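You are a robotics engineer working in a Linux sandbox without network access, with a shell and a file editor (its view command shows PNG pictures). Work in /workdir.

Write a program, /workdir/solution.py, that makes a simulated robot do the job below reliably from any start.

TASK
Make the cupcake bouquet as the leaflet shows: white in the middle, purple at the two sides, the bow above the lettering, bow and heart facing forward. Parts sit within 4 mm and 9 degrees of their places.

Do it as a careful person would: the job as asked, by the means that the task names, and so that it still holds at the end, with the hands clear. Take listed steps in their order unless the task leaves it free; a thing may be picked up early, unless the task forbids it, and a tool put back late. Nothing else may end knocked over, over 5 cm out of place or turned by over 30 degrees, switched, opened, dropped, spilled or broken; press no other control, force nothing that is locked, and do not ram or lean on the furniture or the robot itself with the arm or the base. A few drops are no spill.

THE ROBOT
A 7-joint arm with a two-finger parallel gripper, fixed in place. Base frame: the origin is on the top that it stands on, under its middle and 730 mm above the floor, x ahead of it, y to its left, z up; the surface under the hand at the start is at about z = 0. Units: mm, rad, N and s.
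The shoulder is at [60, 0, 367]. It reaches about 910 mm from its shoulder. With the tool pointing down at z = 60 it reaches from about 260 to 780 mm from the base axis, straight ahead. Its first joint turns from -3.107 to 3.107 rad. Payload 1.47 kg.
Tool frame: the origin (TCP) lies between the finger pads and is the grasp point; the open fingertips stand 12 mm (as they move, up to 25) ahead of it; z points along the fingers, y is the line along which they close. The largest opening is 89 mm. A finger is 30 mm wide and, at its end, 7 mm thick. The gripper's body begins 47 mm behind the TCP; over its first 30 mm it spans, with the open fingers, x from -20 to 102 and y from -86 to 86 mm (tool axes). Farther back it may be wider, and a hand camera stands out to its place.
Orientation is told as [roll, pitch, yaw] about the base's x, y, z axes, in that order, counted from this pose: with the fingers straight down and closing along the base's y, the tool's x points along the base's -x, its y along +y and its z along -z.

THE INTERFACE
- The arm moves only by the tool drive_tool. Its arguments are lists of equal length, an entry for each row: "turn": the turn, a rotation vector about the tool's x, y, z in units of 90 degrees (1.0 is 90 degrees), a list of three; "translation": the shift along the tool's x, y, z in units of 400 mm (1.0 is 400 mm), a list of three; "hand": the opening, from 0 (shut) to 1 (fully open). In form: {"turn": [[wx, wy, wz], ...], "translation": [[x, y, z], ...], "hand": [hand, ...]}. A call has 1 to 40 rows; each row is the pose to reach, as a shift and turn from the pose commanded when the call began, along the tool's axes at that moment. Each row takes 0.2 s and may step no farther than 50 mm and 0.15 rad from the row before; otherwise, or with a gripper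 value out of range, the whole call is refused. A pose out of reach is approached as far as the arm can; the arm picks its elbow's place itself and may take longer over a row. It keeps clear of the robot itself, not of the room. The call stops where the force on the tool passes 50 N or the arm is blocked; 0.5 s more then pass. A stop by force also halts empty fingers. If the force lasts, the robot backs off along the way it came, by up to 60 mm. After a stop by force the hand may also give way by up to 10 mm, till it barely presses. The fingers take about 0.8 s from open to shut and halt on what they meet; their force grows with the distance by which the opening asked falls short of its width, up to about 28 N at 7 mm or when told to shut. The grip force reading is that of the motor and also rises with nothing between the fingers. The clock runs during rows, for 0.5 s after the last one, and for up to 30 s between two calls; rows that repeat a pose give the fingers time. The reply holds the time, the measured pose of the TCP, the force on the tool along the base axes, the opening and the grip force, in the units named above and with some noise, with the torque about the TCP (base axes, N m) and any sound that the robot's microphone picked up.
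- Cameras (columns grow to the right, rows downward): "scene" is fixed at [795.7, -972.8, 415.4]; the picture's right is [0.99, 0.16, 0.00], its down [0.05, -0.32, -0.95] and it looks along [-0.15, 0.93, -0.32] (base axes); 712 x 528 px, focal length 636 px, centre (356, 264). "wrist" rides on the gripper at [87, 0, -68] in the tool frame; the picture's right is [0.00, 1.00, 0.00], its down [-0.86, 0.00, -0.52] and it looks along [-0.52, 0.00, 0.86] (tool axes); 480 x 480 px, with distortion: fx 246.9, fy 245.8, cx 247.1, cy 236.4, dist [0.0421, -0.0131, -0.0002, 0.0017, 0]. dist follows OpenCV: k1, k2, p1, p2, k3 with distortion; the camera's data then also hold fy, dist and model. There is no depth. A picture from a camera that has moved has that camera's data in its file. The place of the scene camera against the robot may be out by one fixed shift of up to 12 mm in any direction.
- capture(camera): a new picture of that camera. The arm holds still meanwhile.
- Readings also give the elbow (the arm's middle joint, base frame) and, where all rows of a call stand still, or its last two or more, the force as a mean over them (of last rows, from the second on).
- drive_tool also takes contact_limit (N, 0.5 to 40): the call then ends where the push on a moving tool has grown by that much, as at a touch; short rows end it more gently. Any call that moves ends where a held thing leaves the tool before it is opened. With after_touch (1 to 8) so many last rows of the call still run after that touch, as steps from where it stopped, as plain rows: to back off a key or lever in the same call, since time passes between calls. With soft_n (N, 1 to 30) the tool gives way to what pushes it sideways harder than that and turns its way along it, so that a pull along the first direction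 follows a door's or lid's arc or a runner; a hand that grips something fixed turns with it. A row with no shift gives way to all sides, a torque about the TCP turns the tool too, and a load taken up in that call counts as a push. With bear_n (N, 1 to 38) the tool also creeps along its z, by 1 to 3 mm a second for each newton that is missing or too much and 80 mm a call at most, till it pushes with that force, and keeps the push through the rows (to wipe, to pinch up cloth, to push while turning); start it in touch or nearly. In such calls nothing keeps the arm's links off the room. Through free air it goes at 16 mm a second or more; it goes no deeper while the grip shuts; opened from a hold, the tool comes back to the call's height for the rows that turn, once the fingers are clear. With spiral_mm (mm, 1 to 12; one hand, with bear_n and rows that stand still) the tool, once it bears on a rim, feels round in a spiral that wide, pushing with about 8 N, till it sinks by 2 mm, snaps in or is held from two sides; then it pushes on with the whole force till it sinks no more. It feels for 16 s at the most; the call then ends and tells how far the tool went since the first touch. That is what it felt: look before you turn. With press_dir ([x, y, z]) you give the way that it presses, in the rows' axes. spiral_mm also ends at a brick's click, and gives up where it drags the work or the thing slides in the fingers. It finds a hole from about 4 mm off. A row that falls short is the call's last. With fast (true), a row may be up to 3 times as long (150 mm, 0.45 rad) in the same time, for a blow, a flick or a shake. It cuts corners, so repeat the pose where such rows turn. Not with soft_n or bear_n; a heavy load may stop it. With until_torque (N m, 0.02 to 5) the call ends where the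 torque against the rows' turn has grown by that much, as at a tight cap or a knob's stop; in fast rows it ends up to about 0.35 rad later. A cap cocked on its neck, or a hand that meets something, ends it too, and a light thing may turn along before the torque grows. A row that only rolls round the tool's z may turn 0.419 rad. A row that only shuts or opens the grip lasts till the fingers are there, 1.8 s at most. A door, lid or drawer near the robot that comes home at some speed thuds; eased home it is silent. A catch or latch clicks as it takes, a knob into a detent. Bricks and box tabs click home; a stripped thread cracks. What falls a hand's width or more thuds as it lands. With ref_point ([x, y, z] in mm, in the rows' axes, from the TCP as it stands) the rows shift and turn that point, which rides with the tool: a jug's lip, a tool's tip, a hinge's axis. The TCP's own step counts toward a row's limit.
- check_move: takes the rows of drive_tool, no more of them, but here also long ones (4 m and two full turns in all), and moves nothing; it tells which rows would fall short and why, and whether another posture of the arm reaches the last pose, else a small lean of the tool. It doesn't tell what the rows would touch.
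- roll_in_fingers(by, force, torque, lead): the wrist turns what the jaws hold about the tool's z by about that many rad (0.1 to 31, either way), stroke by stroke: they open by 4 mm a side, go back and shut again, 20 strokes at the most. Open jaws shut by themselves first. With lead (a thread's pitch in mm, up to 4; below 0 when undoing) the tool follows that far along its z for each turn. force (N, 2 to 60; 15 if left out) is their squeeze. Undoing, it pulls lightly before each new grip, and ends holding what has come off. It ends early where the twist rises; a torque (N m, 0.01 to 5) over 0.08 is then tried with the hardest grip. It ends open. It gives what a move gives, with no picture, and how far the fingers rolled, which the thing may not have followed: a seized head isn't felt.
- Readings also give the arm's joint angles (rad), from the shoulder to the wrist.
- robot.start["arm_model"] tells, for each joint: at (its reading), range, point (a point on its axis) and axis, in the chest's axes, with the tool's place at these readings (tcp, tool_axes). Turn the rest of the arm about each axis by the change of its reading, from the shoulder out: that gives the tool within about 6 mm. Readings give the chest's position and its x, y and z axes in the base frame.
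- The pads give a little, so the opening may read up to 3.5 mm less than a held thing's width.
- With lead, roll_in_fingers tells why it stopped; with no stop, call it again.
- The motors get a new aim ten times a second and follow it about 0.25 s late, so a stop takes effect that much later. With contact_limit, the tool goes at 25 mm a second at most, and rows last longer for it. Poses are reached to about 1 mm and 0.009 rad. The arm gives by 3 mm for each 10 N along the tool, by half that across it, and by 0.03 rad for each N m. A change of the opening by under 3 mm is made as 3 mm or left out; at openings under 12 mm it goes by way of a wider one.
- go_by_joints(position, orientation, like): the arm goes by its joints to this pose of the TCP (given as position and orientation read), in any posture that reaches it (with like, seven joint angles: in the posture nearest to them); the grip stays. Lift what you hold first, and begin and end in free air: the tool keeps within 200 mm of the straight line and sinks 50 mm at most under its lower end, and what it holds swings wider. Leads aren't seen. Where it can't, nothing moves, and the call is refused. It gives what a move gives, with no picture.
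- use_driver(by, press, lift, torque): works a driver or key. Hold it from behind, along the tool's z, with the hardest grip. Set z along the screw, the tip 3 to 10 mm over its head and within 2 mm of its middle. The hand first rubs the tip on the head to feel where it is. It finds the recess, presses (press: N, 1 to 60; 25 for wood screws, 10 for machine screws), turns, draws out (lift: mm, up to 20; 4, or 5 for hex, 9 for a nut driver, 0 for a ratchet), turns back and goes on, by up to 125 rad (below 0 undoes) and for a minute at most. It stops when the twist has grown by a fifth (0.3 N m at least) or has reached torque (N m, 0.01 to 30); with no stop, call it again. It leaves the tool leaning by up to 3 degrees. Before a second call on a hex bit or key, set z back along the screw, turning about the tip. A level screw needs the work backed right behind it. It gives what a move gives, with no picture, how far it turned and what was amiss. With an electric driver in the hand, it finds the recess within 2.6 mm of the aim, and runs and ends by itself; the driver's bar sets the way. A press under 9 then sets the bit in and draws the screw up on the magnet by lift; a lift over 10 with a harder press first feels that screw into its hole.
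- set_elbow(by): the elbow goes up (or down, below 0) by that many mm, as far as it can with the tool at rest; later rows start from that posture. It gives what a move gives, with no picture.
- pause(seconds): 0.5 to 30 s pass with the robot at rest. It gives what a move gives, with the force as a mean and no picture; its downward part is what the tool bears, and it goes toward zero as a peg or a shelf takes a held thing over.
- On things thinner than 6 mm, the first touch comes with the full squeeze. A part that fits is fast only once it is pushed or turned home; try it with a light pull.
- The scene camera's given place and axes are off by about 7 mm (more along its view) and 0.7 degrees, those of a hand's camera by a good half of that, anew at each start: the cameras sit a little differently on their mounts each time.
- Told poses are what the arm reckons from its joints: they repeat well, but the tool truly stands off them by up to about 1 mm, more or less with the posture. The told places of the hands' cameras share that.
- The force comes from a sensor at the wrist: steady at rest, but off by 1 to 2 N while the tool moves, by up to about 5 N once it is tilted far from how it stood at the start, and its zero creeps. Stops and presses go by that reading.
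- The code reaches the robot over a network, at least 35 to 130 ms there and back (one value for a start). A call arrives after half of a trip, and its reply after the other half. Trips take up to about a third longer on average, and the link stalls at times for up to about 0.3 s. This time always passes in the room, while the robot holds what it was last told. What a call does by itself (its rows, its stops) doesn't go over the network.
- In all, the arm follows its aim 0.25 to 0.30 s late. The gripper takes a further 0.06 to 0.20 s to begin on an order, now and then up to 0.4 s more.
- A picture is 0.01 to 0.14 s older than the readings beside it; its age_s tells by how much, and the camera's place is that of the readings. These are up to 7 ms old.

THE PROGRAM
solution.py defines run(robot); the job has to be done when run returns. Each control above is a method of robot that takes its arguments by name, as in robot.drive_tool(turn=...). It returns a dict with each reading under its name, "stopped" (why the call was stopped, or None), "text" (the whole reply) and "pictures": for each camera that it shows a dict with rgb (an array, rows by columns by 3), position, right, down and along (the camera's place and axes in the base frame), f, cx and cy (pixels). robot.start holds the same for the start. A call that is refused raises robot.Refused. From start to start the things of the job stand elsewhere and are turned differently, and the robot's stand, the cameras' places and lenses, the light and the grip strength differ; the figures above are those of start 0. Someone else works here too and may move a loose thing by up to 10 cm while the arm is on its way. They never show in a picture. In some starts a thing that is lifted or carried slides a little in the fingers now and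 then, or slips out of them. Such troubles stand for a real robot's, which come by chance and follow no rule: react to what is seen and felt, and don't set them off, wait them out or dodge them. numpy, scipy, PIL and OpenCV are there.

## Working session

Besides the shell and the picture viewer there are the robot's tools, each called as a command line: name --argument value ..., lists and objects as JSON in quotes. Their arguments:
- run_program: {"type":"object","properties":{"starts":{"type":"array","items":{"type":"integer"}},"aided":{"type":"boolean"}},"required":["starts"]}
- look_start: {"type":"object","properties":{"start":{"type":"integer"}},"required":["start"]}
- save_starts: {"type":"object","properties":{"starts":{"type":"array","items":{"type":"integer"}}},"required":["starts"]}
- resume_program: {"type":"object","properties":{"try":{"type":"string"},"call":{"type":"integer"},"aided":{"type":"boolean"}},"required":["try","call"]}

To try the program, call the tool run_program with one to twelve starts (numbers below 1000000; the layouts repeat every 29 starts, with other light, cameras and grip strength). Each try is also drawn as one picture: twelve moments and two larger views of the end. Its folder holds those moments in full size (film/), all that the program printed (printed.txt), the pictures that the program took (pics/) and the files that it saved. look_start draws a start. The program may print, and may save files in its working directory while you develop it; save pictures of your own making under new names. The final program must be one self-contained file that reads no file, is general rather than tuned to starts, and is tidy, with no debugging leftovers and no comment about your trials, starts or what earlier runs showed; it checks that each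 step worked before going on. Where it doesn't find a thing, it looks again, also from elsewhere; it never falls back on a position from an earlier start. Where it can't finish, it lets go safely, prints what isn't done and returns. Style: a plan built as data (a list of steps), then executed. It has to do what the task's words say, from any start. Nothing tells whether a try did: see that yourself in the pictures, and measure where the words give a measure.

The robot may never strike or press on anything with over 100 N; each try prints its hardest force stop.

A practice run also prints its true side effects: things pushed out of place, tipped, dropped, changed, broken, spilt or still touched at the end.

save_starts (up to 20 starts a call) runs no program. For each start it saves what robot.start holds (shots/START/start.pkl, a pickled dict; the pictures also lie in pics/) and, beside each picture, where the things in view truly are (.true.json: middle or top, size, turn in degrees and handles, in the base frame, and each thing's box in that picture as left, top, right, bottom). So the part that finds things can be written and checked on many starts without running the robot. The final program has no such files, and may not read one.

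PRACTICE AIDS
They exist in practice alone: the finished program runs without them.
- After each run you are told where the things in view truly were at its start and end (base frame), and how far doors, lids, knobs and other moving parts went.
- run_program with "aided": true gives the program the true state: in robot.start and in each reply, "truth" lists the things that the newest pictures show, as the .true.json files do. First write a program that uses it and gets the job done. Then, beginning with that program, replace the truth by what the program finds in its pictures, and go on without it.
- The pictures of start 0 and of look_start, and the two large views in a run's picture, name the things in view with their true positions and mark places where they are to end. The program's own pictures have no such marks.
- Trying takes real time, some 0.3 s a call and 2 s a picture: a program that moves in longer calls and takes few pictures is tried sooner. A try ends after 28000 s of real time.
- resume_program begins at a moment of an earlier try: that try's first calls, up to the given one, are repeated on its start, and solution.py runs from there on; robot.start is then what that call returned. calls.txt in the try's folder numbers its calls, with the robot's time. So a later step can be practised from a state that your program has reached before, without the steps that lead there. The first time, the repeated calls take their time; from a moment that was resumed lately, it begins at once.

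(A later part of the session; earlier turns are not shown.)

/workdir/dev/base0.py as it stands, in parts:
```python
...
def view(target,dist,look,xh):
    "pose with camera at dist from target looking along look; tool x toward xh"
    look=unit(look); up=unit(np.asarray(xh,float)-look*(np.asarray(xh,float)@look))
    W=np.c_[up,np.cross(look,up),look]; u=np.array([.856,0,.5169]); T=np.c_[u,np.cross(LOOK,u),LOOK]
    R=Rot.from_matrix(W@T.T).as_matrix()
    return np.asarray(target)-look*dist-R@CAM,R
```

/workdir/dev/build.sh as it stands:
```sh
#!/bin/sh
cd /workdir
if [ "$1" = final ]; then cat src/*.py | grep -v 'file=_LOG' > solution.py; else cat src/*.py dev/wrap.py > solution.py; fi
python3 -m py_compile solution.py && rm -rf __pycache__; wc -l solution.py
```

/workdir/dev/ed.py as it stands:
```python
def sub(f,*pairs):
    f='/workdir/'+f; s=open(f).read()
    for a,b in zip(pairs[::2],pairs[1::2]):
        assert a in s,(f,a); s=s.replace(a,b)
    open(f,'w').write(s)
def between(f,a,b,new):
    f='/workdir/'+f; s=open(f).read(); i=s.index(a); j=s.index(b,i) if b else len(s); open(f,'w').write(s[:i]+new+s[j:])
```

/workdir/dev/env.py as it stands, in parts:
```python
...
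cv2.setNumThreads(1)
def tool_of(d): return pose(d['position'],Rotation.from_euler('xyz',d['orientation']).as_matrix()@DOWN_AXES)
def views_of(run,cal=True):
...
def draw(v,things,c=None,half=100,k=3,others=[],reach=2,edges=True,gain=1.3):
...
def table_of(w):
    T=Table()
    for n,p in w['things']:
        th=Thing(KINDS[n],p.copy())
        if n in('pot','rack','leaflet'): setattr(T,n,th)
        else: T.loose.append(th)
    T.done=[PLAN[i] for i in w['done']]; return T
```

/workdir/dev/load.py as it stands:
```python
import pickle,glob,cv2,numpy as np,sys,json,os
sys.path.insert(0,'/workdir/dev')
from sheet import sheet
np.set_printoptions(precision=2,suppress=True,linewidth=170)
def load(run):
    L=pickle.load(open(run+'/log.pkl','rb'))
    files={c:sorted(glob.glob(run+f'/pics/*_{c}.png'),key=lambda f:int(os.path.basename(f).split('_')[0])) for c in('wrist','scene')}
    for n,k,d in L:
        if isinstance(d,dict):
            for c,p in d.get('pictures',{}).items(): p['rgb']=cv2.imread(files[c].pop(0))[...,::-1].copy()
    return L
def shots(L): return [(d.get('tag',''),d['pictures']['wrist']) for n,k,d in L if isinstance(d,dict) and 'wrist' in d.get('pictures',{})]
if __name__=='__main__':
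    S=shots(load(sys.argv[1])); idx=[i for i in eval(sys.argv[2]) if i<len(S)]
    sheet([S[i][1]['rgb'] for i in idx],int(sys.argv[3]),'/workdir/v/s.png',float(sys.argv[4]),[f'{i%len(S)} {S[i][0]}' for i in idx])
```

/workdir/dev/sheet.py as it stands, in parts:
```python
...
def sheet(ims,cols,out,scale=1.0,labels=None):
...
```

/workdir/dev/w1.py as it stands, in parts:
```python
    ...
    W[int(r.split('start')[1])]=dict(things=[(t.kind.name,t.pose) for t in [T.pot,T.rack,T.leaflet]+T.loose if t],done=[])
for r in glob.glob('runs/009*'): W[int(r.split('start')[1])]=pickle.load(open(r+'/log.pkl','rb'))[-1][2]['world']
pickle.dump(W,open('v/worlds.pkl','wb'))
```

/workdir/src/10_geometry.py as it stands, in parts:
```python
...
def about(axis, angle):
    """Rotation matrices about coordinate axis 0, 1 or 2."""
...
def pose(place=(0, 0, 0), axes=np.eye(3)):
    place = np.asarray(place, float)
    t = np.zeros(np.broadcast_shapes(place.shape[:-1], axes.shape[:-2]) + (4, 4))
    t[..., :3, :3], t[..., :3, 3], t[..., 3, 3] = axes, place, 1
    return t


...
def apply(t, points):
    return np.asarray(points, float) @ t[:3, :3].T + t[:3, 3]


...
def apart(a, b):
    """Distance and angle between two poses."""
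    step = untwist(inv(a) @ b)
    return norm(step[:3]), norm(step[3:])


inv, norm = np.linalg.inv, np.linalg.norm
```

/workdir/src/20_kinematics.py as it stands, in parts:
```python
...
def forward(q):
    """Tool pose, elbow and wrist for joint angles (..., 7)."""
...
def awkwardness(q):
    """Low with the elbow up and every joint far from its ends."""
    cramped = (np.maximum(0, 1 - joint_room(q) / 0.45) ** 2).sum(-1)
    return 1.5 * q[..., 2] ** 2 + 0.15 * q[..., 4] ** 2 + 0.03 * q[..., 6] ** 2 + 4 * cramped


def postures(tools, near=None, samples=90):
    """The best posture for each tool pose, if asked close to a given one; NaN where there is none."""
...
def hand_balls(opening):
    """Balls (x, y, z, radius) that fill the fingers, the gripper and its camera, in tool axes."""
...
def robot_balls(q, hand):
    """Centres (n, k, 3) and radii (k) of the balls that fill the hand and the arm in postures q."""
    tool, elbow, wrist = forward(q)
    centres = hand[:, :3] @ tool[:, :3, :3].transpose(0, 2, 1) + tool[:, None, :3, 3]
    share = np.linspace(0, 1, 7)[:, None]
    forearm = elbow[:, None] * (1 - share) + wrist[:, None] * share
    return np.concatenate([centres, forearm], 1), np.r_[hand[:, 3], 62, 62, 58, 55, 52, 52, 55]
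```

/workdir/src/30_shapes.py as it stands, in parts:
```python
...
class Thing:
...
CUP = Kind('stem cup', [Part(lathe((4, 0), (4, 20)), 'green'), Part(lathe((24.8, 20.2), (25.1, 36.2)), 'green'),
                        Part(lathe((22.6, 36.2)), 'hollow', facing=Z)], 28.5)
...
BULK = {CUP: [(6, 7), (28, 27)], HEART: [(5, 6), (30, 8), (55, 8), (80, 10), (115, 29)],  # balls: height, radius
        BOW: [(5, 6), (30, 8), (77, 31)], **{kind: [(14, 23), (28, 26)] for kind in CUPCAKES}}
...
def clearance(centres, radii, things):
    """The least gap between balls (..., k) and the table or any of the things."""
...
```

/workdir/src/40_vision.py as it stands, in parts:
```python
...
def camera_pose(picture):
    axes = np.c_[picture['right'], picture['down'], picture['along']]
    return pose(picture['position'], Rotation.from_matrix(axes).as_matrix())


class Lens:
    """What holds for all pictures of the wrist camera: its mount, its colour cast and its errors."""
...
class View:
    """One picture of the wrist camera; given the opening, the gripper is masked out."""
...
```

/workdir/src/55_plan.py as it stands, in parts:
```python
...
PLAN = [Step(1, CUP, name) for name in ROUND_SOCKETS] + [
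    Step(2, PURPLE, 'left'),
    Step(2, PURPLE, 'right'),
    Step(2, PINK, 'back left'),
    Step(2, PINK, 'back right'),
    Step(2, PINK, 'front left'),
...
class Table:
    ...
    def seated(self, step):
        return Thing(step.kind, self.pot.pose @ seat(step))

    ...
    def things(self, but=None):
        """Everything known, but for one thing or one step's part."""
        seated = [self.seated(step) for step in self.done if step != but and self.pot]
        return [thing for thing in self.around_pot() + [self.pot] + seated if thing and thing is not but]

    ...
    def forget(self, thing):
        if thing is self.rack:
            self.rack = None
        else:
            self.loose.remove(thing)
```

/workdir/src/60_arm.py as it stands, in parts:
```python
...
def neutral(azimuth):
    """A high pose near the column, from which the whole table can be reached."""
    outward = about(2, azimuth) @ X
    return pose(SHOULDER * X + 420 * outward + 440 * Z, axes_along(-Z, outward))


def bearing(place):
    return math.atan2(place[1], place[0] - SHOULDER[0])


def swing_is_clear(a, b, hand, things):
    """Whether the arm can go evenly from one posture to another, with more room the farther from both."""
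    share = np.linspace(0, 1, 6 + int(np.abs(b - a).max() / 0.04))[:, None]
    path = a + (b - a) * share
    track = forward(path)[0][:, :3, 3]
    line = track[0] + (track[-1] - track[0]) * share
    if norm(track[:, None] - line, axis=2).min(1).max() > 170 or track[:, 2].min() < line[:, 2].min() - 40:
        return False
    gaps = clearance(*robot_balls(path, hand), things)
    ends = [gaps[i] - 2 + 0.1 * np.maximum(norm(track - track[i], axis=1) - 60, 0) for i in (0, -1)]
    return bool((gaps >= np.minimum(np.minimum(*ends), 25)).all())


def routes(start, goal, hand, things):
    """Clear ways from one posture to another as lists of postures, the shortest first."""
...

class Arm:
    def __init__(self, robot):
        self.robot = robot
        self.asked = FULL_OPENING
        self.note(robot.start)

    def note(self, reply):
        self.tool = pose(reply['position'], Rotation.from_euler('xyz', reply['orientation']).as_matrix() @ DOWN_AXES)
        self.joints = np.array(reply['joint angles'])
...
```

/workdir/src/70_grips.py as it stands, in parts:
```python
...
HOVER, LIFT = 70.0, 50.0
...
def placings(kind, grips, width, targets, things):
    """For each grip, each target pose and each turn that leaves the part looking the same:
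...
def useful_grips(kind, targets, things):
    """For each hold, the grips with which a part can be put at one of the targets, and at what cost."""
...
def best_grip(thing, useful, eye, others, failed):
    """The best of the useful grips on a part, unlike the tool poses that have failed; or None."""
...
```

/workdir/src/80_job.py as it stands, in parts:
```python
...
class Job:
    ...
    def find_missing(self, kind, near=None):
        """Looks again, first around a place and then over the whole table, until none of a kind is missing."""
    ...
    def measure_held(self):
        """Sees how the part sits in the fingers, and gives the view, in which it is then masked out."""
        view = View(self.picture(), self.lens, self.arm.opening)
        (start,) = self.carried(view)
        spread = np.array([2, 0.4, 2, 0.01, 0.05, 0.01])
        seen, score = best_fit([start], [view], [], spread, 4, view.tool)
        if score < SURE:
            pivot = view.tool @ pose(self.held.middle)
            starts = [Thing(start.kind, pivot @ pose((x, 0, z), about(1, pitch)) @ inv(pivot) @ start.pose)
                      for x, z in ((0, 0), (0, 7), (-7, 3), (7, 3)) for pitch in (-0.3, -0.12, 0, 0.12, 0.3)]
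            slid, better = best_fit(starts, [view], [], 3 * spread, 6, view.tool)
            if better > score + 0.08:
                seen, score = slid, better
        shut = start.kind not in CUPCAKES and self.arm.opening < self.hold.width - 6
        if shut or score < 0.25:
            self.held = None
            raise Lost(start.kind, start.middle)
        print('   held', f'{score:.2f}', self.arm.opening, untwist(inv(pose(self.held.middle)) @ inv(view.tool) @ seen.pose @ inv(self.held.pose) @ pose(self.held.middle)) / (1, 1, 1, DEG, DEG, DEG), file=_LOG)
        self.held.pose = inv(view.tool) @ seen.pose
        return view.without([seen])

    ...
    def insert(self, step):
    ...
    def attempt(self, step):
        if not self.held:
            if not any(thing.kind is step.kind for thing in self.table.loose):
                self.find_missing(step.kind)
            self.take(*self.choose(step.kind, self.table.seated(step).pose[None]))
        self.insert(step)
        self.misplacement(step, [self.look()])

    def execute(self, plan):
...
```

```bash
cd /workdir && cat > dev/d1.py <<'E'
from env import *
run=sys.argv[1]; L=pickle.load(open(run+'/log.pkl','rb')); name=sys.argv[3] if len(sys.argv)>3 else 'cup'
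for i in eval(sys.argv[2]):
    n,k,d=L[i]
    if not isinstance(d,dict): print(i,n,d); continue
    if 'position' in d: T=tool_of(d)
    near=[t for t in d.get('truth',[]) if name in t['name'] and norm(np.subtract(t['centre'],T[:3,3]))<(110 if name in('heart','bow') else 60)]
    s=''
    for t in near: s+=f" true {np.array(t['centre'])} in tool {apply(inv(T),t['centre'])}"
    if 'world' in d and d['world']['held']:
        h=d['world']['held']; s+=f" est {apply(h[1],Z*{'stem cup':18.5,'heart':68,'bow':46.5}.get(h[0],24))}"
    print(i,n[:5],d.get('tag','')[-22:],np.array(d.get('position',[])),d.get('force',''),d.get('opening',''),'STOP' if d.get('stopped') else '',s)
E
python3 dev/d1.py runs/010_start20 "range(36,64)"; python3 -c "
import pickle
L=pickle.load(open('/workdir/runs/010_start20/log.pkl','rb'))
print(L[49][2]['text'][:900]); print(L[47][2]['truth'][:3])"
```

```text
36 drive ute/attempt/take/slide [ 565.6 -447.4   90.7] [0.5, -0.2, 0.2] 66.0  
37 drive ute/attempt/take/slide [ 564.7 -447.1   44.7] [0.2, -0.2, 0.0] 66.0   true [ 565. -448.   19.] in tool [ 0.9   0.36 25.7 ]
38 captu execute/attempt/take []     true [ 565. -448.   19.] in tool [ 0.9   0.36 25.7 ]
39 drive ute/attempt/take/slide [ 565.5 -447.8   45.1] [0.2, 0.2, 0.0] 66.0   true [ 565. -448.   19.] in tool [-0.25  0.61 26.1 ]
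40 drive cute/attempt/take/grip [ 565.7 -448.1   45.3] [-0.2, 0.4, 2.0] 48.4   true [ 565. -448.   19.] in tool [-0.6   0.51 26.3 ]
41 drive pt/take/withdraw/slide [ 565.4 -447.3   94.6] [0.2, 0.0, 0.0] 48.4   true [ 565. -447.   68.] in tool [-0.5   0.16 26.6 ]
42 captu empt/take/measure_held []     true [ 565. -447.   68.] in tool [-0.5   0.16 26.6 ] est [ 0.    0.   26.62]
43 go_by r_over/go/travel/swing [ 564.3 -446.6  153.6] [0.2, 0.0, -0.2] 48.4   true [ 564. -447.  127.] in tool [ 0.03  0.63 26.6 ]
44 go_by r_over/go/travel/swing [ 291.9 -407.1  187.3] [0.3, 0.1, -0.1] 48.4   true [ 302. -408.  163.] in tool [-0.26  0.62 26.32]
45 captu pt/insert/measure_held []     true [ 302. -408.  163.] in tool [-0.26  0.62 26.32] est [-1.6   0.09 27.91]
46 drive e/attempt/insert/slide [ 307.6 -410.1  151.8] [0.1, 0.3, 0.0] 47.6   true [ 318. -411.  127.] in tool [-0.27  0.56 26.9 ]
47 captu pt/insert/measure_held []     true [ 318. -411.  127.] in tool [-0.27  0.56 26.9 ] est [-2.   -0.06 28.41]
48 drive e/attempt/insert/slide [ 310.3 -410.1  147.3] [0.2, 0.2, 0.0] 47.6   true [ 321. -411.  122.] in tool [-0.31  0.34 27.48]
49 drive e/attempt/insert/slide [ 313.4 -411.1  140.7] [0.2, 0.6, 0.2] 47.6 STOP  true [ 324. -412.  116.] in tool [-0.35  0.26 26.89]
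50 drive e/attempt/insert/slide [ 307.3 -409.2  151.2] [0.2, 0.3, -0.2] 47.6   true [ 318. -410.  126.] in tool [-0.44  0.46 27.38]
51 captu pt/insert/measure_held []     true [ 318. -410.  127.] in tool [-0.54  0.07 26.47] est [-2.04 -0.04 28.78]
52 drive e/attempt/insert/slide [ 311.3 -411.9  147.5] [0.4, 0.2, -0.1] 47.6   true [ 322. -413.  123.] in tool [-0.53  0.08 26.75]
53 drive e/attempt/insert/slide [ 313.  -411.9  141.3] [0.1, 0.6, 0.7] 47.6 STOP  true [ 324. -413.  117.] in tool [-0.46 -0.07 26.69]
54 drive e/attempt/insert/slide [ 308.1 -409.3  152. ] [-0.1, 0.2, -0.1] 47.6   true [ 319. -410.  127.] in tool [-0.45  0.03 27.28]
55 captu pt/insert/measure_held []     true [ 319. -410.  127.] in tool [-0.45  0.03 27.28] est [-2.01 -0.06 28.77]
56 drive e/attempt/insert/slide [ 311.9 -409.6  147.1] [0.2, 0.3, -0.3] 47.6   true [ 323. -411.  122.] in tool [-0.09 -0.13 27.48]
57 drive e/attempt/insert/slide [ 314.7 -410.2  140.4] [-0.3, 0.5, 0.0] 47.6 STOP  true [ 325. -411.  116.] in tool [-0.47  0.49 26.49]
58 drive e/attempt/insert/slide [ 308.  -409.   151.9] [0.3, 0.2, -0.1] 47.6   true [ 318. -410.  127.] in tool [-0.1   0.87 26.84]
59 captu pt/insert/measure_held []     true [ 319. -411.  127.] in tool [ 0.49 -0.34 27.29] est [-2.04 -0.06 28.8 ]
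60 drive e/attempt/insert/slide [ 309.  -408.8  147. ] [0.0, 0.1, 0.1] 47.6   true [ 320. -410.  122.] in tool [-0.28 -0.01 27.34]
61 drive e/attempt/insert/slide [ 319.9 -409.7  124. ] [0.6, -1.0, 0.4] 47.6   true [ 331. -411.   99.] in tool [-0.22 -0.11 27.38]
62 drive pt/insert/release/grip [ 319.9 -409.6  123.9] [0.1, 0.2, 0.4] 58.8   true [ 331. -411.   99.] in tool [-0.05 -0.27 27.3 ]
63 drive /insert/withdraw/slide [ 290.8 -406.3  187.7] [0.1, 0.0, 0.2] 58.8  
time_s: 75.1
position: [313.4, -411.1, 140.7]
orientation: [-0.401, -0.099, 1.219]
force: [0.2, 0.6, 0.2]
moment: [0.01, 0.06, 0.0]
opening: 47.6
grip_force: 18.9
joint angles: [-1.166, 0.295, 0.096, 2.334, 0.876, 0.403, 0.07]
elbow: [118.0, -122.2, 632.0]
joints allow a turn about the tool's z of: [3.142, -4.538]
chest position: [-0.0, -0.2, 367.2]
chest axes: [[1.0, 0.0, 0.0], [0.0, 1.0, 0.0], [0.0, 0.0, 1.0]]
stopped in row 5: the force on the tool changed by as much as was asked; the commanded pose now lies on the row's line, as far along as the tool got
[{'name': 'bouquet pot', 'centre': [397.0, -415.0, 59.0], 'size': [162.0, 168.0, 118.0], 'yaw': 174.0, 'tilt': 0, 'foot_top_z': [0.0, 118.0]}, {'name': 'green stem cup', 'centre': [706.0, -145.0, 19.0], 'size': [50.0, 50.0, 37.0], 'yaw': 74.0, 'tilt': 0, 'foot_top_z': [0.0, 37.0]}, {'name': 'green stem cup', 'centre': [690.0, -281.0, 29.0], 'size': [50.0, 50.0, 37.0], 'yaw': -180.0, 'tilt': 0, 'foot_top_z': [10.0, 47.0]}]
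```

```bash
cd /workdir && cat >> dev/env.py <<'E'
def job_views(run):
    L=load(run); d=L[0][2]; mount=inv(tool_of(d))@camera_pose(d['pictures']['wrist']); op=89; V={}
    lens=Lens(d['pictures']['wrist'],mount)
    for i,(n,k,d) in enumerate(L):
        if not isinstance(d,dict): continue
        op=d.get('opening',op)
        if 'wrist' in d.get('pictures',{}):
            w=d.get('world')
            if w and w['error'] is not None: lens.error=w['error']
            V[i]=(d,op)
    def get(i):
        d,op=V[i]; v=View(d['pictures']['wrist'],lens,op); v.tag=d.get('tag',''); v.truth=d.get('truth',[]); v.pic=d['pictures']['wrist']; v.op=op; v.world=d.get('world'); return v
    get.all={i:d.get('tag','') for i,(d,op) in V.items()}; get.L=L; get.lens=lens
    return get
E
cat > dev/h1.py <<'E'
from env import *
G=job_views('runs/010_start20'); ims=[]
for i in (38,42,47):
    v=G(i); t=Thing(CUP,v.tool@G(42).world['held'][1])
    ims.append(draw(v,[t],half=80,k=3))
sheet(ims,3,'v/s.png',1,['38','42','47'])
E
python3 dev/h1.py
```

```text
(no output)
```

View /workdir/v/s.png

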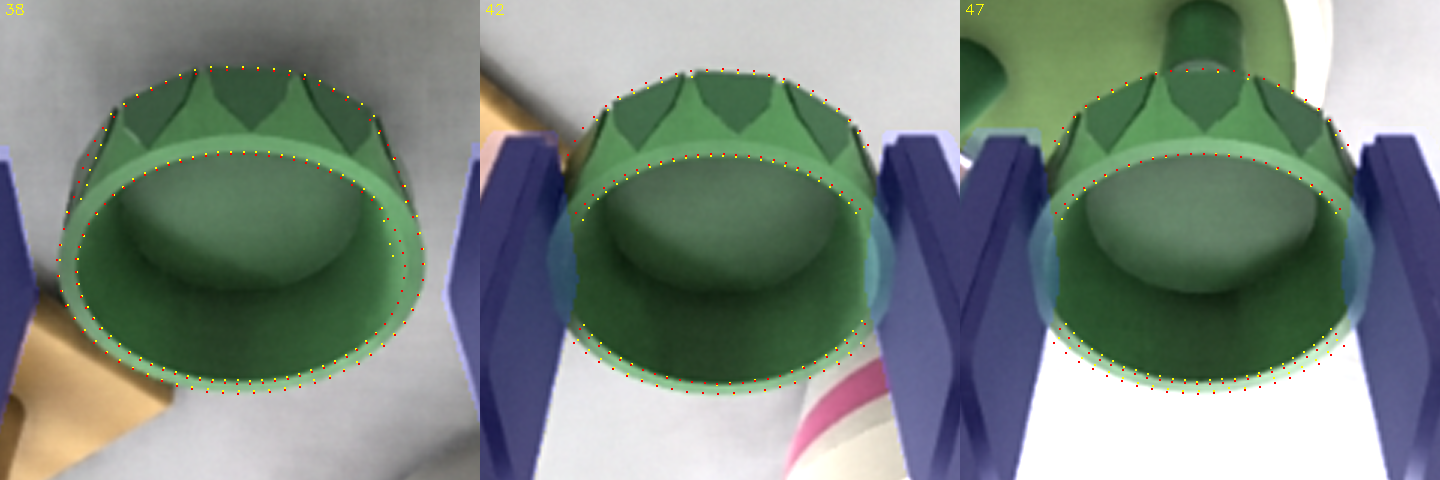

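```bash
cd /workdir && cat > dev/w3.py <<'E'
from env import *
W=pickle.load(open('v/worlds.pkl','rb')); eye=np.array([87,0,-68.])
def why(a,b,hand,things):
    share = np.linspace(0, 1, 6 + int(np.abs(b - a).max() / 0.04))[:, None]
    path = a + (b - a) * share
    track = forward(path)[0][:, :3, 3]
    line = track[0] + (track[-1] - track[0]) * share
    gaps = clearance(*robot_balls(path, hand), things)
    print('      dev',norm(track[:, None] - line, axis=2).min(1).max().round(),'sink',(line[:, 2].min()-track[:, 2].min()).round(),'gaps',gaps[::max(1,len(gaps)//14)].round())
def dbg(a,b,hand,things):
    for q in (a,b):
        tool=forward(q)[0]; print('   end',q,tool[:3,3],tool[:3,2],tool[:3,0])
        n=postures([neutral(bearing(tool[:3,3]))])[0]; print('    neutral',n); why(q,n,hand,things)
for s in eval(sys.argv[1]):
    T=table_of(W[s]); out=[]; t0=time.time(); q=postures([neutral(0)])[0]; n=0
    for step in PLAN:
        tg=T.seated(step).pose[None]; U=list(useful_grips(step.kind,tg,T.things()))
        G=[(best_grip(t,U,eye,T.things(but=t),[]),t) for t in T.loose if t.kind is step.kind]
        ok=[p for p in G if p[0]]
        if not ok: break
        g,t=min(ok,key=lambda p:p[0].cost); r1=next(routes(q,g.posture,hand_balls(g.opening),T.things()),None)
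        if r1 is None: print(s,step.kind.name,'to'); dbg(q,g.posture,hand_balls(g.opening),T.things()); n+=1
        T.forget(t)
        ends,(c,),(h,)=placings(step.kind,g.tool[None],g.hold.width,tg,T.things()); c=c+.15*norm(h-g.posture,axis=1); i=np.nanargmin(c); q=h[i]
        up=postures([pose(Z*LIFT)@t.pose@g.tool],near=g.posture)[0]; H=np.r_[hand_balls(g.hold.width),[np.r_[apply(inv(g.tool),z*Z),r] for z,r in BULK[t.kind]]]
        r2=next(routes(up,q,H,T.things()),None)
        if r2 is None: print(s,step.kind.name,'from'); dbg(up,q,H,T.things()); n+=1
        T.done.append(step)
        if n>=1: break
E
python3 dev/w3.py "[1,2,3,4,8,10]"
```

```text
1 stem cup to
   end [-1.4  -0.02  0.53  2.7  -2.43 -0.68 -0.5 ] [286.5  -52.31 185.63] [ 0.25  0.33 -0.91] [-0.57  0.81  0.13]
    neutral [-0.02 -0.2  -0.19  1.93 -0.04  1.41  0.03]
      dev 219.0 sink 0.0 gaps [45. 45. 45. 45. 45. 45. 45. 45. 45. 45. 45. 45. 45. 45. 45. 45. 45.]
   end [0.15 0.72 0.   1.59 0.01 1.07 0.1 ] [605.92  84.85 121.1 ] [-0.24 -0.03 -0.97] [ 0.97  0.04 -0.24]
    neutral [-0.05 -0.2   0.19  1.93  0.04  1.41 -0.03]
      dev 35.0 sink 0.0 gaps [45. 45. 45. 45. 45. 45. 45. 45. 45. 45. 45. 45. 45. 45. 45.]
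2 pink cupcake to
   end [ 0.22 -0.16 -0.21  2.69  2.3  -0.53  0.17] [ 321.34 -133.22  206.94] [ 0.22 -0.34 -0.91] [-0.85 -0.53  0.  ]
    neutral [-0.68 -0.2   0.19  1.93  0.04  1.41 -0.03]
      dev 189.0 sink 0.0 gaps [45. 45. 45. 45. 45. 45. 45. 45. 45. 45. 45. 45. 45. 45. 45. 45.]
   end [-1.65 -0.12 -0.15  2.92 -0.2   0.38  0.7 ] [  -2.19 -265.98  118.  ] [-0.05  0.04 -1.  ] [-0.68 -0.74  0.  ]
    neutral [-2.01 -0.2   0.19  1.93  0.04  1.41 -0.03]
      dev 51.0 sink 0.0 gaps [21. 36. 45. 45. 45. 45. 45. 45. 45. 45. 45. 45. 45. 45. 45. 45.]
3 pink cupcake to
   end [ 0.75  0.93  0.04  1.01 -0.07  1.83 -0.56] [446.81 363.13 206.41] [-0.39 -0.44 -0.81] [ 0.1   0.85 -0.51]
    neutral [ 0.55 -0.2   0.19  1.93  0.04  1.41 -0.03]
      dev 35.0 sink 0.0 gaps [45. 45. 45. 45. 45. 45. 45. 45. 45. 45. 45. 45. 45. 45. 45. 45. 45.]
   end [ 0.48  0.23 -0.46  2.63 -2.44 -0.52  0.63] [258.67 104.38 116.73] [-0.11  0.22 -0.97] [-0.3   0.92  0.24]
    neutral [ 0.69 -0.2  -0.19  1.93 -0.04  1.41  0.03]
      dev 220.0 sink 0.0 gaps [45. 45. 45. 45. 31. 16.  9. 21. 25. 39. 45. 45. 45. 45. 45. 45. 45.]
4 white cupcake to
   end [ 0.73 -0.52  0.03  2.87  0.02  0.89  0.03] [240.03 171.85 208.21] [-0.08 -0.07 -0.99] [ 0.76  0.65 -0.1 ]
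    neutral [ 0.97 -0.2  -0.19  1.93 -0.04  1.41  0.03]
      dev 14.0 sink 0.0 gaps [41. 45. 45. 45. 45. 45. 45. 45. 45. 45. 45. 45. 45. 45. 45.]
   end [ 0.51  0.33 -0.77  2.62 -2.75 -0.61  2.75] [213.06 -13.31 114.62] [-0.27  0.07 -0.96] [ 0.93 -0.23 -0.28]
    neutral [-0.3  -0.2   0.19  1.93  0.04  1.41 -0.03]
      dev 211.0 sink 10.0 gaps [ 45.  45.  37.  -8. -41. -43. -15.   6.  18.  36.  45.  45.  45.  45.  45.]
4 white cupcake from
   end [ 0.45  0.35 -0.71  2.69 -2.69 -0.52  2.68] [193.96  -8.45  97.45] [-0.27  0.07 -0.96] [ 0.93 -0.23 -0.28]
    neutral [-0.27 -0.2   0.19  1.93  0.04  1.41 -0.03]
      dev 217.0 sink 11.0 gaps [ 23.  34.  35. -14. -45. -58. -52. -36. -12.  19.  45.  45.  45.  45.  45.]
   end [ 0.89 -0.04 -0.15  2.33  0.    1.11  0.03] [323.73 243.25 234.24] [-0.2  -0.17 -0.97] [ 0.73  0.63 -0.26]
    neutral [ 0.54 -0.2   0.19  1.93  0.04  1.41 -0.03]
      dev 15.0 sink 0.0 gaps [45. 45. 45. 45. 45. 45. 45. 45. 45. 45. 45. 45. 45. 45. 45. 45.]
8 stem cup from
   end [ 1.17  0.69 -0.    1.85 -0.05  0.37  0.1 ] [305.09 565.78 100.18] [ 0.11  0.21 -0.97] [0.43 0.87 0.23]
    neutral [ 0.95 -0.2   0.19  1.93  0.04  1.41 -0.03]
      dev 43.0 sink 0.0 gaps [37. 39. 41. 45. 45. 45. 45. 45. 45. 45. 45. 45. 45. 45. 45. 45.]
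   end [-0.15 -0.12 -0.22  2.78 -2.31 -0.55 -0.23] [304.08  63.77 187.  ] [ 0.22  0.36 -0.91] [-0.66  0.74  0.13]
    neutral [ 0.05 -0.2   0.19  1.93  0.04  1.41 -0.03]
      dev 222.0 sink 0.0 gaps [45. 45. 45. 45. 45. 45. 45. 45. 45. 45. 45. 45. 45. 45. 45. 45.]
10 pink cupcake to
   end [-0.07  0.52 -0.04  1.68 -0.22  1.38  0.63] [ 533.24 -100.34  206.57] [-0.43 -0.18 -0.88] [ 0.74 -0.63 -0.24]
    neutral [-0.42 -0.2   0.19  1.93  0.04  1.41 -0.03]
      dev 17.0 sink 0.0 gaps [45. 45. 45. 45. 45. 45. 45. 45. 45. 45. 45. 45. 45. 45. 45. 45. 45. 45. 45. 45. 45. 45. 45. 45.]
   end [-1.4   0.35  0.34  2.51  2.67 -0.64 -0.03] [  92.68 -198.46  113.49] [-0.27  0.16 -0.95] [-0.78  0.54  0.31]
    neutral [-1.62 -0.2   0.19  1.93  0.04  1.41 -0.03]
      dev 220.0 sink 3.0 gaps [29. 45. 45. 45. 43. 34. 43. 45. 45. 45. 45. 45. 45. 45. 45.]
10 pink cupcake from
   end [-1.43  0.37  0.34  2.57  2.59 -0.57  0.03] [  73.95 -187.46   96.94] [-0.27  0.16 -0.95] [-0.78  0.54  0.31]
    neutral [-1.29 -0.2  -0.19  1.93 -0.04  1.41  0.03]
      dev 235.0 sink 4.0 gaps [23. 41. 45. 45. 32. 21. 25. 40. 45. 45. 45. 45. 45. 45. 45.]
   end [-0.21 -0.26 -0.04  2.77 -0.18  0.41 -1.62] [416.19 -94.12 207.88] [ 0.2  -0.11 -0.97] [ 0.05  0.99 -0.11]
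    neutral [-0.47 -0.2   0.19  1.93  0.04  1.41 -0.03]
      dev 31.0 sink 0.0 gaps [45. 45. 45. 45. 45. 45. 45. 45. 45. 45. 45. 45. 45. 45. 45.]
```

```bash
cd /workdir && python3 - <<'E'
import sys; sys.path.insert(0,'dev')
from ed import *
between('src/60_arm.py','def swing_is_clear','class Arm:','''def swing_path(a, b):
    """Postures evenly between two postures, and the places of the TCP in them."""
    path = np.linspace(a, b, 6 + int(np.abs(b - a).max() / 0.04))
    return path, forward(path)[0][:, :3, 3]


def swing_is_clear(a, b, hand, things):
    """Whether the arm can swing from one posture to another, with more room the farther from both."""
    path, track = swing_path(a, b)
    gaps = clearance(*robot_balls(path, hand), things)
    ends = [gaps[i] - 2 + 0.1 * np.maximum(norm(track - track[i], axis=1) - 60, 0) for i in (0, -1)]
    return bool((gaps >= np.minimum(np.minimum(*ends), 25)).all())


def legs(a, b):
    """The ends of the pieces of a swing that are each straight enough for one call."""
    _, track = swing_path(a, b)
    line = np.linspace(track[0], track[-1], len(track))
    if norm(track - line, axis=1).max() < 160 and track[:, 2].min() > line[:, 2].min() - 35:
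        return [b]
    return legs(a, (a + b) / 2) + legs((a + b) / 2, b)


def stopovers(posture):
    """Postures by way of which the arm may leave or reach a posture; the last is the neutral one."""
    tool = forward(posture)[0]
    away = about(2, bearing(tool[:3, 3])) @ X * np.clip((500 - norm(tool[:2, 3])) / 400, -0.6, 0.6)
    raised = postures([pose(way * rise) @ tool for rise in (60, 130, 230) for way in (Z, Z + away)], near=posture)
    high = postures([neutral(bearing(tool[:3, 3]))])[0]
    return [q for q in (*raised, np.r_[high[:4], posture[4:]], high) if np.isfinite(q[0])]


def routes(start, goal, hand, things):
    """Clear ways from one posture to another as lists of postures, the shortest first."""
    nodes, sides = [start, goal], []
    for end, posture in enumerate((start, goal)):
        stops = stopovers(posture)
        sides.append([end] + list(range(len(nodes), len(nodes) + len(stops))))
        nodes += stops
    nodes.append((nodes[sides[0][-1]] + nodes[sides[1][-1]]) / 2)
    detours = [], [sides[0][-1]], [sides[1][-1]], [len(nodes) - 1], [sides[0][-1], sides[1][-1]]
    ways = {tuple(dict.fromkeys([0, a, *via, b, 1])) for a in sides[0] for via in detours for b in sides[1]}
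    roomy = clearance(*robot_balls(np.array(nodes), hand), things) > 8
    clear = functools.cache(lambda i, j: (j == 1 or roomy[j]) and swing_is_clear(nodes[i], nodes[j], hand, things))
    length = functools.cache(lambda i, j: 0.5 + norm(nodes[i] - nodes[j]))
    for way in sorted(ways, key=lambda way: sum(length(i, j) for i, j in itertools.pairwise(way))):
        if all(clear(i, j) for i, j in itertools.pairwise(way)):
            yield [end for i, j in itertools.pairwise(way) for end in legs(nodes[i], nodes[j])]


''')
sub('src/20_kinematics.py','0.15 * q[..., 4] ** 2','0.25 * q[..., 4] ** 2')
sub('src/80_job.py',"        self.held.pose = inv(view.tool) @ seen.pose\n","        if apart(seen.pose @ pose(seen.kind.middle), start.pose @ pose(seen.kind.middle))[0] > 6: self.held.pose = inv(view.tool) @ seen.pose\n")
E
dev/build.sh; python3 dev/w2.py "[0,1,2,3,4,8,10]" > v/a.txt & python3 dev/w2.py "[13,16,18,28]" > v/b.txt; wait; cat v/a.txt v/b.txt
```

```text
1511 solution.py
0 2' 2' 2:-15 3:-30 4:-30 4:-45'' 7:-15'' 5'' 4 4' 4'' 5' FAIL pink cupcake U1 [array([ 793., -422.,   30.])] 4' 1' 2:-15' 9
1 2' 2 2 3:-15 4:-30' 2' 2 6' 6:-15'' 5'' 6:-15'' 9:-15'' 11:15''' 7:-15' 1:15' 2:15' 10
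2 2 2 3:-15 2:-15' 2:15 4:30'' 5:-30 6 8:-15'' 6:-15'' 6:-15'' 7:-15' 8:-15'' 7:-15'' 4:-45''' 2:30'' 8
3 2:-15' 2 2' 2 2 3:-15 3:15 4'' 5' 6:-15' 8:15'' 9:15'''' 10:15'''' 9:15'' 2:30'' 2:15' 10
4 2:-15' 2 2 2:-15' 2:-15'' 4:30' 5:-45'' 7:-15'' 9:15''' 6:-15' 7:-15'' 8:-15''' 13:-30' 11:-15''X 1:15' 3:30' 10
8 2 2:-15 4:-30'' 2' 2'' 2' 2'' 5 10:15'' 8' 6:-15'' 7:-15' 11:15'''' 11:-30'' 1' 2' 10
10 2:-15 2' 2 2 2' 3 2:15 4' 7:-15' 5 5'' 8:-15' 10:-30'' 6'' 4:45''' 3:30'' 9
13 2:-15 2:-15' 2 2'' 2' 3:-15'' 3:15 4'' 6'' 5'' 6'' 7:-15' 7:-15'' 6:-15'' 1:15' 2 9
16 2' 2 3:-30 2:15' 3:-30' 4:30'' 7:-60'' 5' 7:-15'' 7:-15' 6:-15'' 8:-15'' 11:15''' 10:15'''' 1:15' 2' 9
18 2:15 2' 2 2:-15 2:-15' 2:15' FAIL stem cup U1 [] 5 6:-15'' 4'' 6:-15'' 9:-15 10:15 7:-15'' 2:-30' FAIL bow U2 [] 8
28 2' 2 2 2:-15 2:-15' 2'' 3:-15'' 5'' 5'' 7:-15'' 7:-15'' 11:-30'' 16:-15'''' 11:15'''' 1:15' 2:15' 10
```

run_program --starts '[11,20]' --aided true

```text
start 11: the program ran to its end; ended at 462 s after 328 calls; force stops 0; side effects: cb cake7 is still touched; picture: runs/011_start11/film.png
truly, at the start (base frame, mm): bouquet pot middle [442.0, -74.0, 59.0], turned -135.0 degrees; green stem cup middle [726.0, 307.0, 15.0], turned 149.0 degrees; green stem cup middle [475.0, 322.0, 19.0], turned 139.0 degrees; green stem cup middle [721.0, 113.0, 29.0], turned -133.0 degrees; green stem cup middle [396.0, 229.0, 19.0], turned -72.0 degrees; green stem cup middle [265.0, 89.0, 19.0], turned -51.0 degrees; green stem cup middle [638.0, -21.0, 20.0], turned 138.0 degrees; green stem cup middle [645.0, 111.0, 24.0], turned 20.0 degrees; white rose cupcake middle [175.0, -172.0, 28.0], turned 148.0 degrees; purple rose cupcake middle [230.0, -316.0, 26.0], turned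 -115.0 degrees; pink rose cupcake middle [211.0, -112.0, 28.0], turned -118.0 degrees; pink rose cupcake middle [101.0, -291.0, 28.0], turned -71.0 degrees; purple rose cupcake middle [292.0, -127.0, 28.0], turned -23.0 degrees; pink rose cupcake middle [138.0, -232.0, 28.0], turned 23.0 degrees; pink rose cupcake middle [417.0, -243.0, 24.0], turned -7.0 degrees; pink bow pick middle [769.0, 164.0, 55.0], turned -133.0 degrees
truly, at the end (base frame, mm): bouquet pot middle [443.0, -74.0, 59.0], turned -135.0 degrees; green stem cup middle [381.0, -60.0, 99.0], turned -108.0 degrees; green stem cup middle [398.0, -124.0, 99.0], turned 69.0 degrees; green stem cup middle [509.0, -93.0, 99.0], turned -102.0 degrees; green stem cup middle [462.0, -140.0, 99.0], turned -127.0 degrees; green stem cup middle [492.0, -30.0, 99.0], turned -112.0 degrees; green stem cup middle [427.0, -13.0, 99.0], turned 5.0 degrees; green stem cup middle [445.0, -77.0, 117.0], turned 113.0 degrees; white rose cupcake middle [175.0, -172.0, 28.0], turned 148.0 degrees; purple rose cupcake middle [501.0, -21.0, 131.0], turned -57.0 degrees; pink rose cupcake middle [211.0, -112.0, 28.0], turned -118.0 degrees; pink rose cupcake middle [101.0, -291.0, 28.0], turned -71.0 degrees; purple rose cupcake middle [381.0, -132.0, 128.0], turned 17.0 degrees; pink rose cupcake middle [138.0, -232.0, 28.0], turned 23.0 degrees; pink rose cupcake middle [428.0, -97.0, 236.0], turned -68.0 degrees; pink bow pick middle [768.0, 162.0, 55.0], turned -132.0 degrees

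start 20: the program ran to its end; ended at 213 s after 173 calls; force stops 0; side effects: cb cup3 is still touched; picture: runs/011_start20/film.png
truly, at the start (base frame, mm): bouquet pot middle [397.0, -415.0, 59.0], turned 174.0 degrees; green stem cup middle [706.0, -145.0, 19.0], turned 74.0 degrees; green stem cup middle [690.0, -281.0, 29.0], turned -180.0 degrees; green stem cup middle [690.0, -355.0, 29.0], turned -180.0 degrees; green stem cup middle [620.0, -281.0, 29.0], turned -180.0 degrees; green stem cup middle [550.0, -281.0, 29.0], turned -180.0 degrees; green stem cup middle [565.0, -448.0, 19.0], turned 165.0 degrees; green stem cup middle [590.0, -545.0, 19.0], turned 88.0 degrees; white rose cupcake middle [125.0, -267.0, 28.0], turned 98.0 degrees; purple rose cupcake middle [124.0, -494.0, 24.0], turned -72.0 degrees; pink rose cupcake middle [194.0, -257.0, 28.0], turned -168.0 degrees; pink rose cupcake middle [-50.0, -343.0, 27.0], turned 100.0 degrees; purple rose cupcake middle [204.0, -330.0, 28.0], turned -74.0 degrees; pink rose cupcake middle [55.0, -277.0, 28.0], turned -27.0 degrees; pink rose cupcake middle [221.0, -517.0, 24.0], turned 120.0 degrees; pink bow pick middle [760.0, -355.0, 55.0], turned -180.0 degrees
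truly, at the end (base frame, mm): bouquet pot middle [397.0, -415.0, 59.0], turned 174.0 degrees; green stem cup middle [462.0, -425.0, 99.0], turned 81.0 degrees; green stem cup middle [436.0, -365.0, 99.0], turned -143.0 degrees; green stem cup middle [420.0, -239.0, 419.0], turned 177.0 degrees; green stem cup middle [357.0, -472.0, 99.0], turned 142.0 degrees; green stem cup middle [423.0, -479.0, 99.0], turned -174.0 degrees; green stem cup middle [331.0, -411.0, 99.0], turned 112.0 degrees; green stem cup middle [590.0, -545.0, 19.0], turned 88.0 degrees; white rose cupcake middle [125.0, -267.0, 28.0], turned 98.0 degrees; purple rose cupcake middle [124.0, -494.0, 24.0], turned -72.0 degrees; pink rose cupcake middle [194.0, -257.0, 28.0], turned -168.0 degrees; pink rose cupcake middle [-50.0, -343.0, 27.0], turned 100.0 degrees; purple rose cupcake middle [204.0, -330.0, 28.0], turned -74.0 degrees; pink rose cupcake middle [55.0, -277.0, 28.0], turned -27.0 degrees; pink rose cupcake middle [221.0, -517.0, 24.0], turned 120.0 degrees; pink bow pick middle [760.0, -354.0, 55.0], turned 180.0 degrees
```

```bash
cd /workdir && cat > dev/show.sh <<'E'
#!/bin/sh
# anomalies of runs
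for d in runs/$1*; do echo "== $d $(tail -1 $d/dev.txt)"; grep -E "RAISED|STOP|REFUSED|MISSING|Error|NOTE|find_missing.*\] \[|put_down" $d/dev.txt | grep -v "attempt.*RAISED" | sed -e 's/the force on the tool changed by as much as was asked; the commanded pose now lies on the row.s line, as far along as the tool got/TOUCH/' -e 's/execute.attempt.//' -e 's/^ *\[<pot.*MISSING/   MISSING/' | cut -c1-${2:-200} | head -${3:-25}; cat $d/printed.txt | head -5; done
E
chmod +x dev/show.sh; dev/show.sh 011; grep -h "seat " runs/011*/dev.txt | grep -v locate; tail -22 runs/011_start20/dev.txt | cut -c1-220
```

```text
== runs/011_start11 real 379 cpu 40 calls 329 pics 112
49 STOP insert/slide stopped in row 10: TOUCH None [-3.5, 0.0, 1.4]
70 STOP insert/slide stopped in row 10: TOUCH None [-0.4, -0.4, 0.4]
109 STOP insert/slide stopped in row 10: TOUCH None [-0.7, -0.4, 1.1]
135 STOP insert/slide stopped in row 8: TOUCH None [-2.3, 1.7, -0.5]
139 STOP insert/slide stopped in row 9: TOUCH None [-0.2, 2.2, -1.9]
143 STOP insert/slide stopped in row 5: TOUCH None [-1.9, 0.8, -1.6]
147 STOP insert/slide stopped in row 4: TOUCH None [-0.6, -0.2, 0.4]
151 STOP insert/slide stopped in row 4: TOUCH None [-0.2, -0.5, 0.3]
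c152 p51 insert [stem cup@front left] RAISED Trouble('the stem cup did not go in')
158 STOP insert/slide stopped in row 5: TOUCH None [-0.7, -0.1, 0.3]
162 STOP insert/slide stopped in row 9: TOUCH None [-1.0, 1.0, -0.8]
166 STOP insert/slide stopped in row 4: TOUCH None [-1.3, -0.2, 0.9]
170 STOP insert/slide stopped in row 4: TOUCH None [-0.8, -0.1, 0.5]
174 STOP insert/slide stopped in row 10: TOUCH None [-0.2, -0.3, 0.8]
199 STOP insert/slide stopped in row 10: TOUCH None [-1.8, 0.2, 0.5]
224 STOP insert/slide stopped in row 5: TOUCH None [-1.0, 0.3, 0.0]
228 STOP insert/slide stopped in row 10: TOUCH None [-0.2, 2.5, 0.6]
245 STOP take/grip stopped in row 4: the held thing left the tool; the commanded pose is now the measured one None [-0.7, 0.1, 0.3]
269 STOP take/grip stopped in row 4: the held thing left the tool; the commanded pose is now the measured one None [-0.1, -0.4, 1.3]
278 STOP insert/slide stopped in row 7: TOUCH None [-0.5, 0.0, -0.1]
282 STOP insert/slide stopped in row 7: TOUCH None [-0.6, -0.2, -0.3]
286 STOP insert/slide stopped in row 7: TOUCH None [-0.7, -0.1, -0.1]
298 STOP take/grip stopped in row 4: the held thing left the tool; the commanded pose is now the measured one None [-0.9, -0.2, 0.4]
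c305 p100 locate_seat [pink cupcake@back left [V V]] RAISED Lost('the pot is not where it was')
c306 p100 insert [pink cupcake@back left] RAISED Lost('the pot is not where it was')
== runs/011_start20 real 173 cpu 27 calls 174 pics 52
   MISSING ['purple cupcake']
48 STOP insert/slide stopped in row 10: TOUCH None [0.0, 0.1, 0.7]
68 STOP insert/slide stopped in row 5: TOUCH None [-0.5, 1.0, -0.3]
72 STOP insert/slide stopped in row 4: TOUCH None [-0.2, 0.3, 0.6]
76 STOP insert/slide stopped in row 5: TOUCH None [-0.8, 0.0, 0.1]
138 STOP insert/slide stopped in row 10: TOUCH None [0.0, 0.6, 0.6]
153 REFUSED insert/hover_over/go/travel/swing it found no way there; nothing moved [ 351. -323.  186.] [-1.37  0.09  0.24  2.66 -1.13 -0.24 -0.17]
155 REFUSED insert/hover_over/go/travel/swing it found no way there; nothing moved [ 351. -323.  186.] [-1.37  0.09  0.24  2.66 -1.13 -0.24 -0.17]
157 REFUSED insert/hover_over/go/travel/swing it found no way there; nothing moved [ 351. -323.  186.] [-1.37  0.09  0.24  2.66 -1.13 -0.24 -0.17]
159 REFUSED insert/hover_over/go/travel/swing it found no way there; nothing moved [ 351. -323.  186.] [-1.37  0.09  0.24  2.66 -1.13 -0.24 -0.17]
c159 p51 insert [stem cup@front right] RAISED Trouble('the arm has no clear way')
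160 REFUSED insert/hover_over/go/travel/swing it found no way there; nothing moved [ 351. -323.  186.] [-1.37  0.09  0.24  2.66 -1.13 -0.24 -0.17]
162 REFUSED insert/hover_over/go/travel/swing it found no way there; nothing moved [ 351. -323.  186.] [-1.37  0.09  0.24  2.66 -1.13 -0.24 -0.17]
164 REFUSED insert/hover_over/go/travel/swing it found no way there; nothing moved [ 351. -323.  186.] [-1.37  0.09  0.24  2.66 -1.13 -0.24 -0.17]
166 REFUSED insert/hover_over/go/travel/swing it found no way there; nothing moved [ 351. -323.  186.] [-1.37  0.09  0.24  2.66 -1.13 -0.24 -0.17]
c166 p51 insert [stem cup@front right] RAISED Trouble('the arm has no clear way')
167 REFUSED insert/hover_over/go/travel/swing it found no way there; nothing moved [ 351. -323.  186.] [-1.37  0.09  0.24  2.66 -1.13 -0.24 -0.17]
169 REFUSED insert/hover_over/go/travel/swing it found no way there; nothing moved [ 351. -323.  186.] [-1.37  0.09  0.24  2.66 -1.13 -0.24 -0.17]
171 REFUSED insert/hover_over/go/travel/swing it found no way there; nothing moved [ 351. -323.  186.] [-1.37  0.09  0.24  2.66 -1.13 -0.24 -0.17]
173 REFUSED insert/hover_over/go/travel/swing it found no way there; nothing moved [ 351. -323.  186.] [-1.37  0.09  0.24  2.66 -1.13 -0.24 -0.17]
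c173 p51 insert [stem cup@front right] RAISED Trouble('the arm has no clear way')
   seat stem cup right score 0.89 off 1.0 tilt 1.6
   seat stem cup back right score 0.88 off 1.3 tilt 2.1
   seat stem cup back left score 0.87 off 1.3 tilt 1.8
   seat stem cup left score 0.72 off 0.8 tilt 2.5
   seat stem cup front left score 0.95 off 1.6 tilt 1.8
   seat stem cup front right score 0.88 off 0.5 tilt 2.3
   seat stem cup middle score 0.66 off 1.7 tilt 1.5
   seat purple cupcake left score 0.22 off 1.9 tilt 1.3
   seat purple cupcake right score 0.13 off 5.6 tilt 1.5
   seat stem cup right score 0.90 off 1.2 tilt 1.6
   seat stem cup back right score 0.91 off 1.3 tilt 2.0
   seat stem cup back left score 0.86 off 2.0 tilt 2.8
   seat stem cup left score 0.83 off 1.4 tilt 2.2
   seat stem cup front left score 0.83 off 0.7 tilt 1.5
   held 0.71 48.4 [-1.73  0.28  1.25  0.14 -1.58  0.01]
c151 p51 measure_held [] -> V (0.0s)
c151 p51 take [<stem cup [ 690.6 -353.4   38.1] t0.1> [[[50 0 28.20 [6] [52 42]] A A]]] -> None (0.3s)
153 REFUSED execute/attempt/insert/hover_over/go/travel/swing it found no way there; nothing moved [ 351. -323.  186.] [-1.37  0.09  0.24  2.66 -1.13 -0.24 -0.17]
155 REFUSED execute/attempt/insert/hover_over/go/travel/swing it found no way there; nothing moved [ 351. -323.  186.] [-1.37  0.09  0.24  2.66 -1.13 -0.24 -0.17]
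157 REFUSED execute/attempt/insert/hover_over/go/travel/swing it found no way there; nothing moved [ 351. -323.  186.] [-1.37  0.09  0.24  2.66 -1.13 -0.24 -0.17]
159 REFUSED execute/attempt/insert/hover_over/go/travel/swing it found no way there; nothing moved [ 351. -323.  186.] [-1.37  0.09  0.24  2.66 -1.13 -0.24 -0.17]
c159 p51 insert [stem cup@front right] RAISED Trouble('the arm has no clear way')
c159 p51 attempt [stem cup@front right] RAISED Trouble('the arm has no clear way')
160 REFUSED execute/attempt/insert/hover_over/go/travel/swing it found no way there; nothing moved [ 351. -323.  186.] [-1.37  0.09  0.24  2.66 -1.13 -0.24 -0.17]
162 REFUSED execute/attempt/insert/hover_over/go/travel/swing it found no way there; nothing moved [ 351. -323.  186.] [-1.37  0.09  0.24  2.66 -1.13 -0.24 -0.17]
164 REFUSED execute/attempt/insert/hover_over/go/travel/swing it found no way there; nothing moved [ 351. -323.  186.] [-1.37  0.09  0.24  2.66 -1.13 -0.24 -0.17]
166 REFUSED execute/attempt/insert/hover_over/go/travel/swing it found no way there; nothing moved [ 351. -323.  186.] [-1.37  0.09  0.24  2.66 -1.13 -0.24 -0.17]
c166 p51 insert [stem cup@front right] RAISED Trouble('the arm has no clear way')
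c166 p51 attempt [stem cup@front right] RAISED Trouble('the arm has no clear way')
167 REFUSED execute/attempt/insert/hover_over/go/travel/swing it found no way there; nothing moved [ 351. -323.  186.] [-1.37  0.09  0.24  2.66 -1.13 -0.24 -0.17]
169 REFUSED execute/attempt/insert/hover_over/go/travel/swing it found no way there; nothing moved [ 351. -323.  186.] [-1.37  0.09  0.24  2.66 -1.13 -0.24 -0.17]
171 REFUSED execute/attempt/insert/hover_over/go/travel/swing it found no way there; nothing moved [ 351. -323.  186.] [-1.37  0.09  0.24  2.66 -1.13 -0.24 -0.17]
173 REFUSED execute/attempt/insert/hover_over/go/travel/swing it found no way there; nothing moved [ 351. -323.  186.] [-1.37  0.09  0.24  2.66 -1.13 -0.24 -0.17]
c173 p51 insert [stem cup@front right] RAISED Trouble('the arm has no clear way')
c173 p51 attempt [stem cup@front right] RAISED Trouble('the arm has no clear way')
real 173 cpu 27 calls 174 pics 52
```

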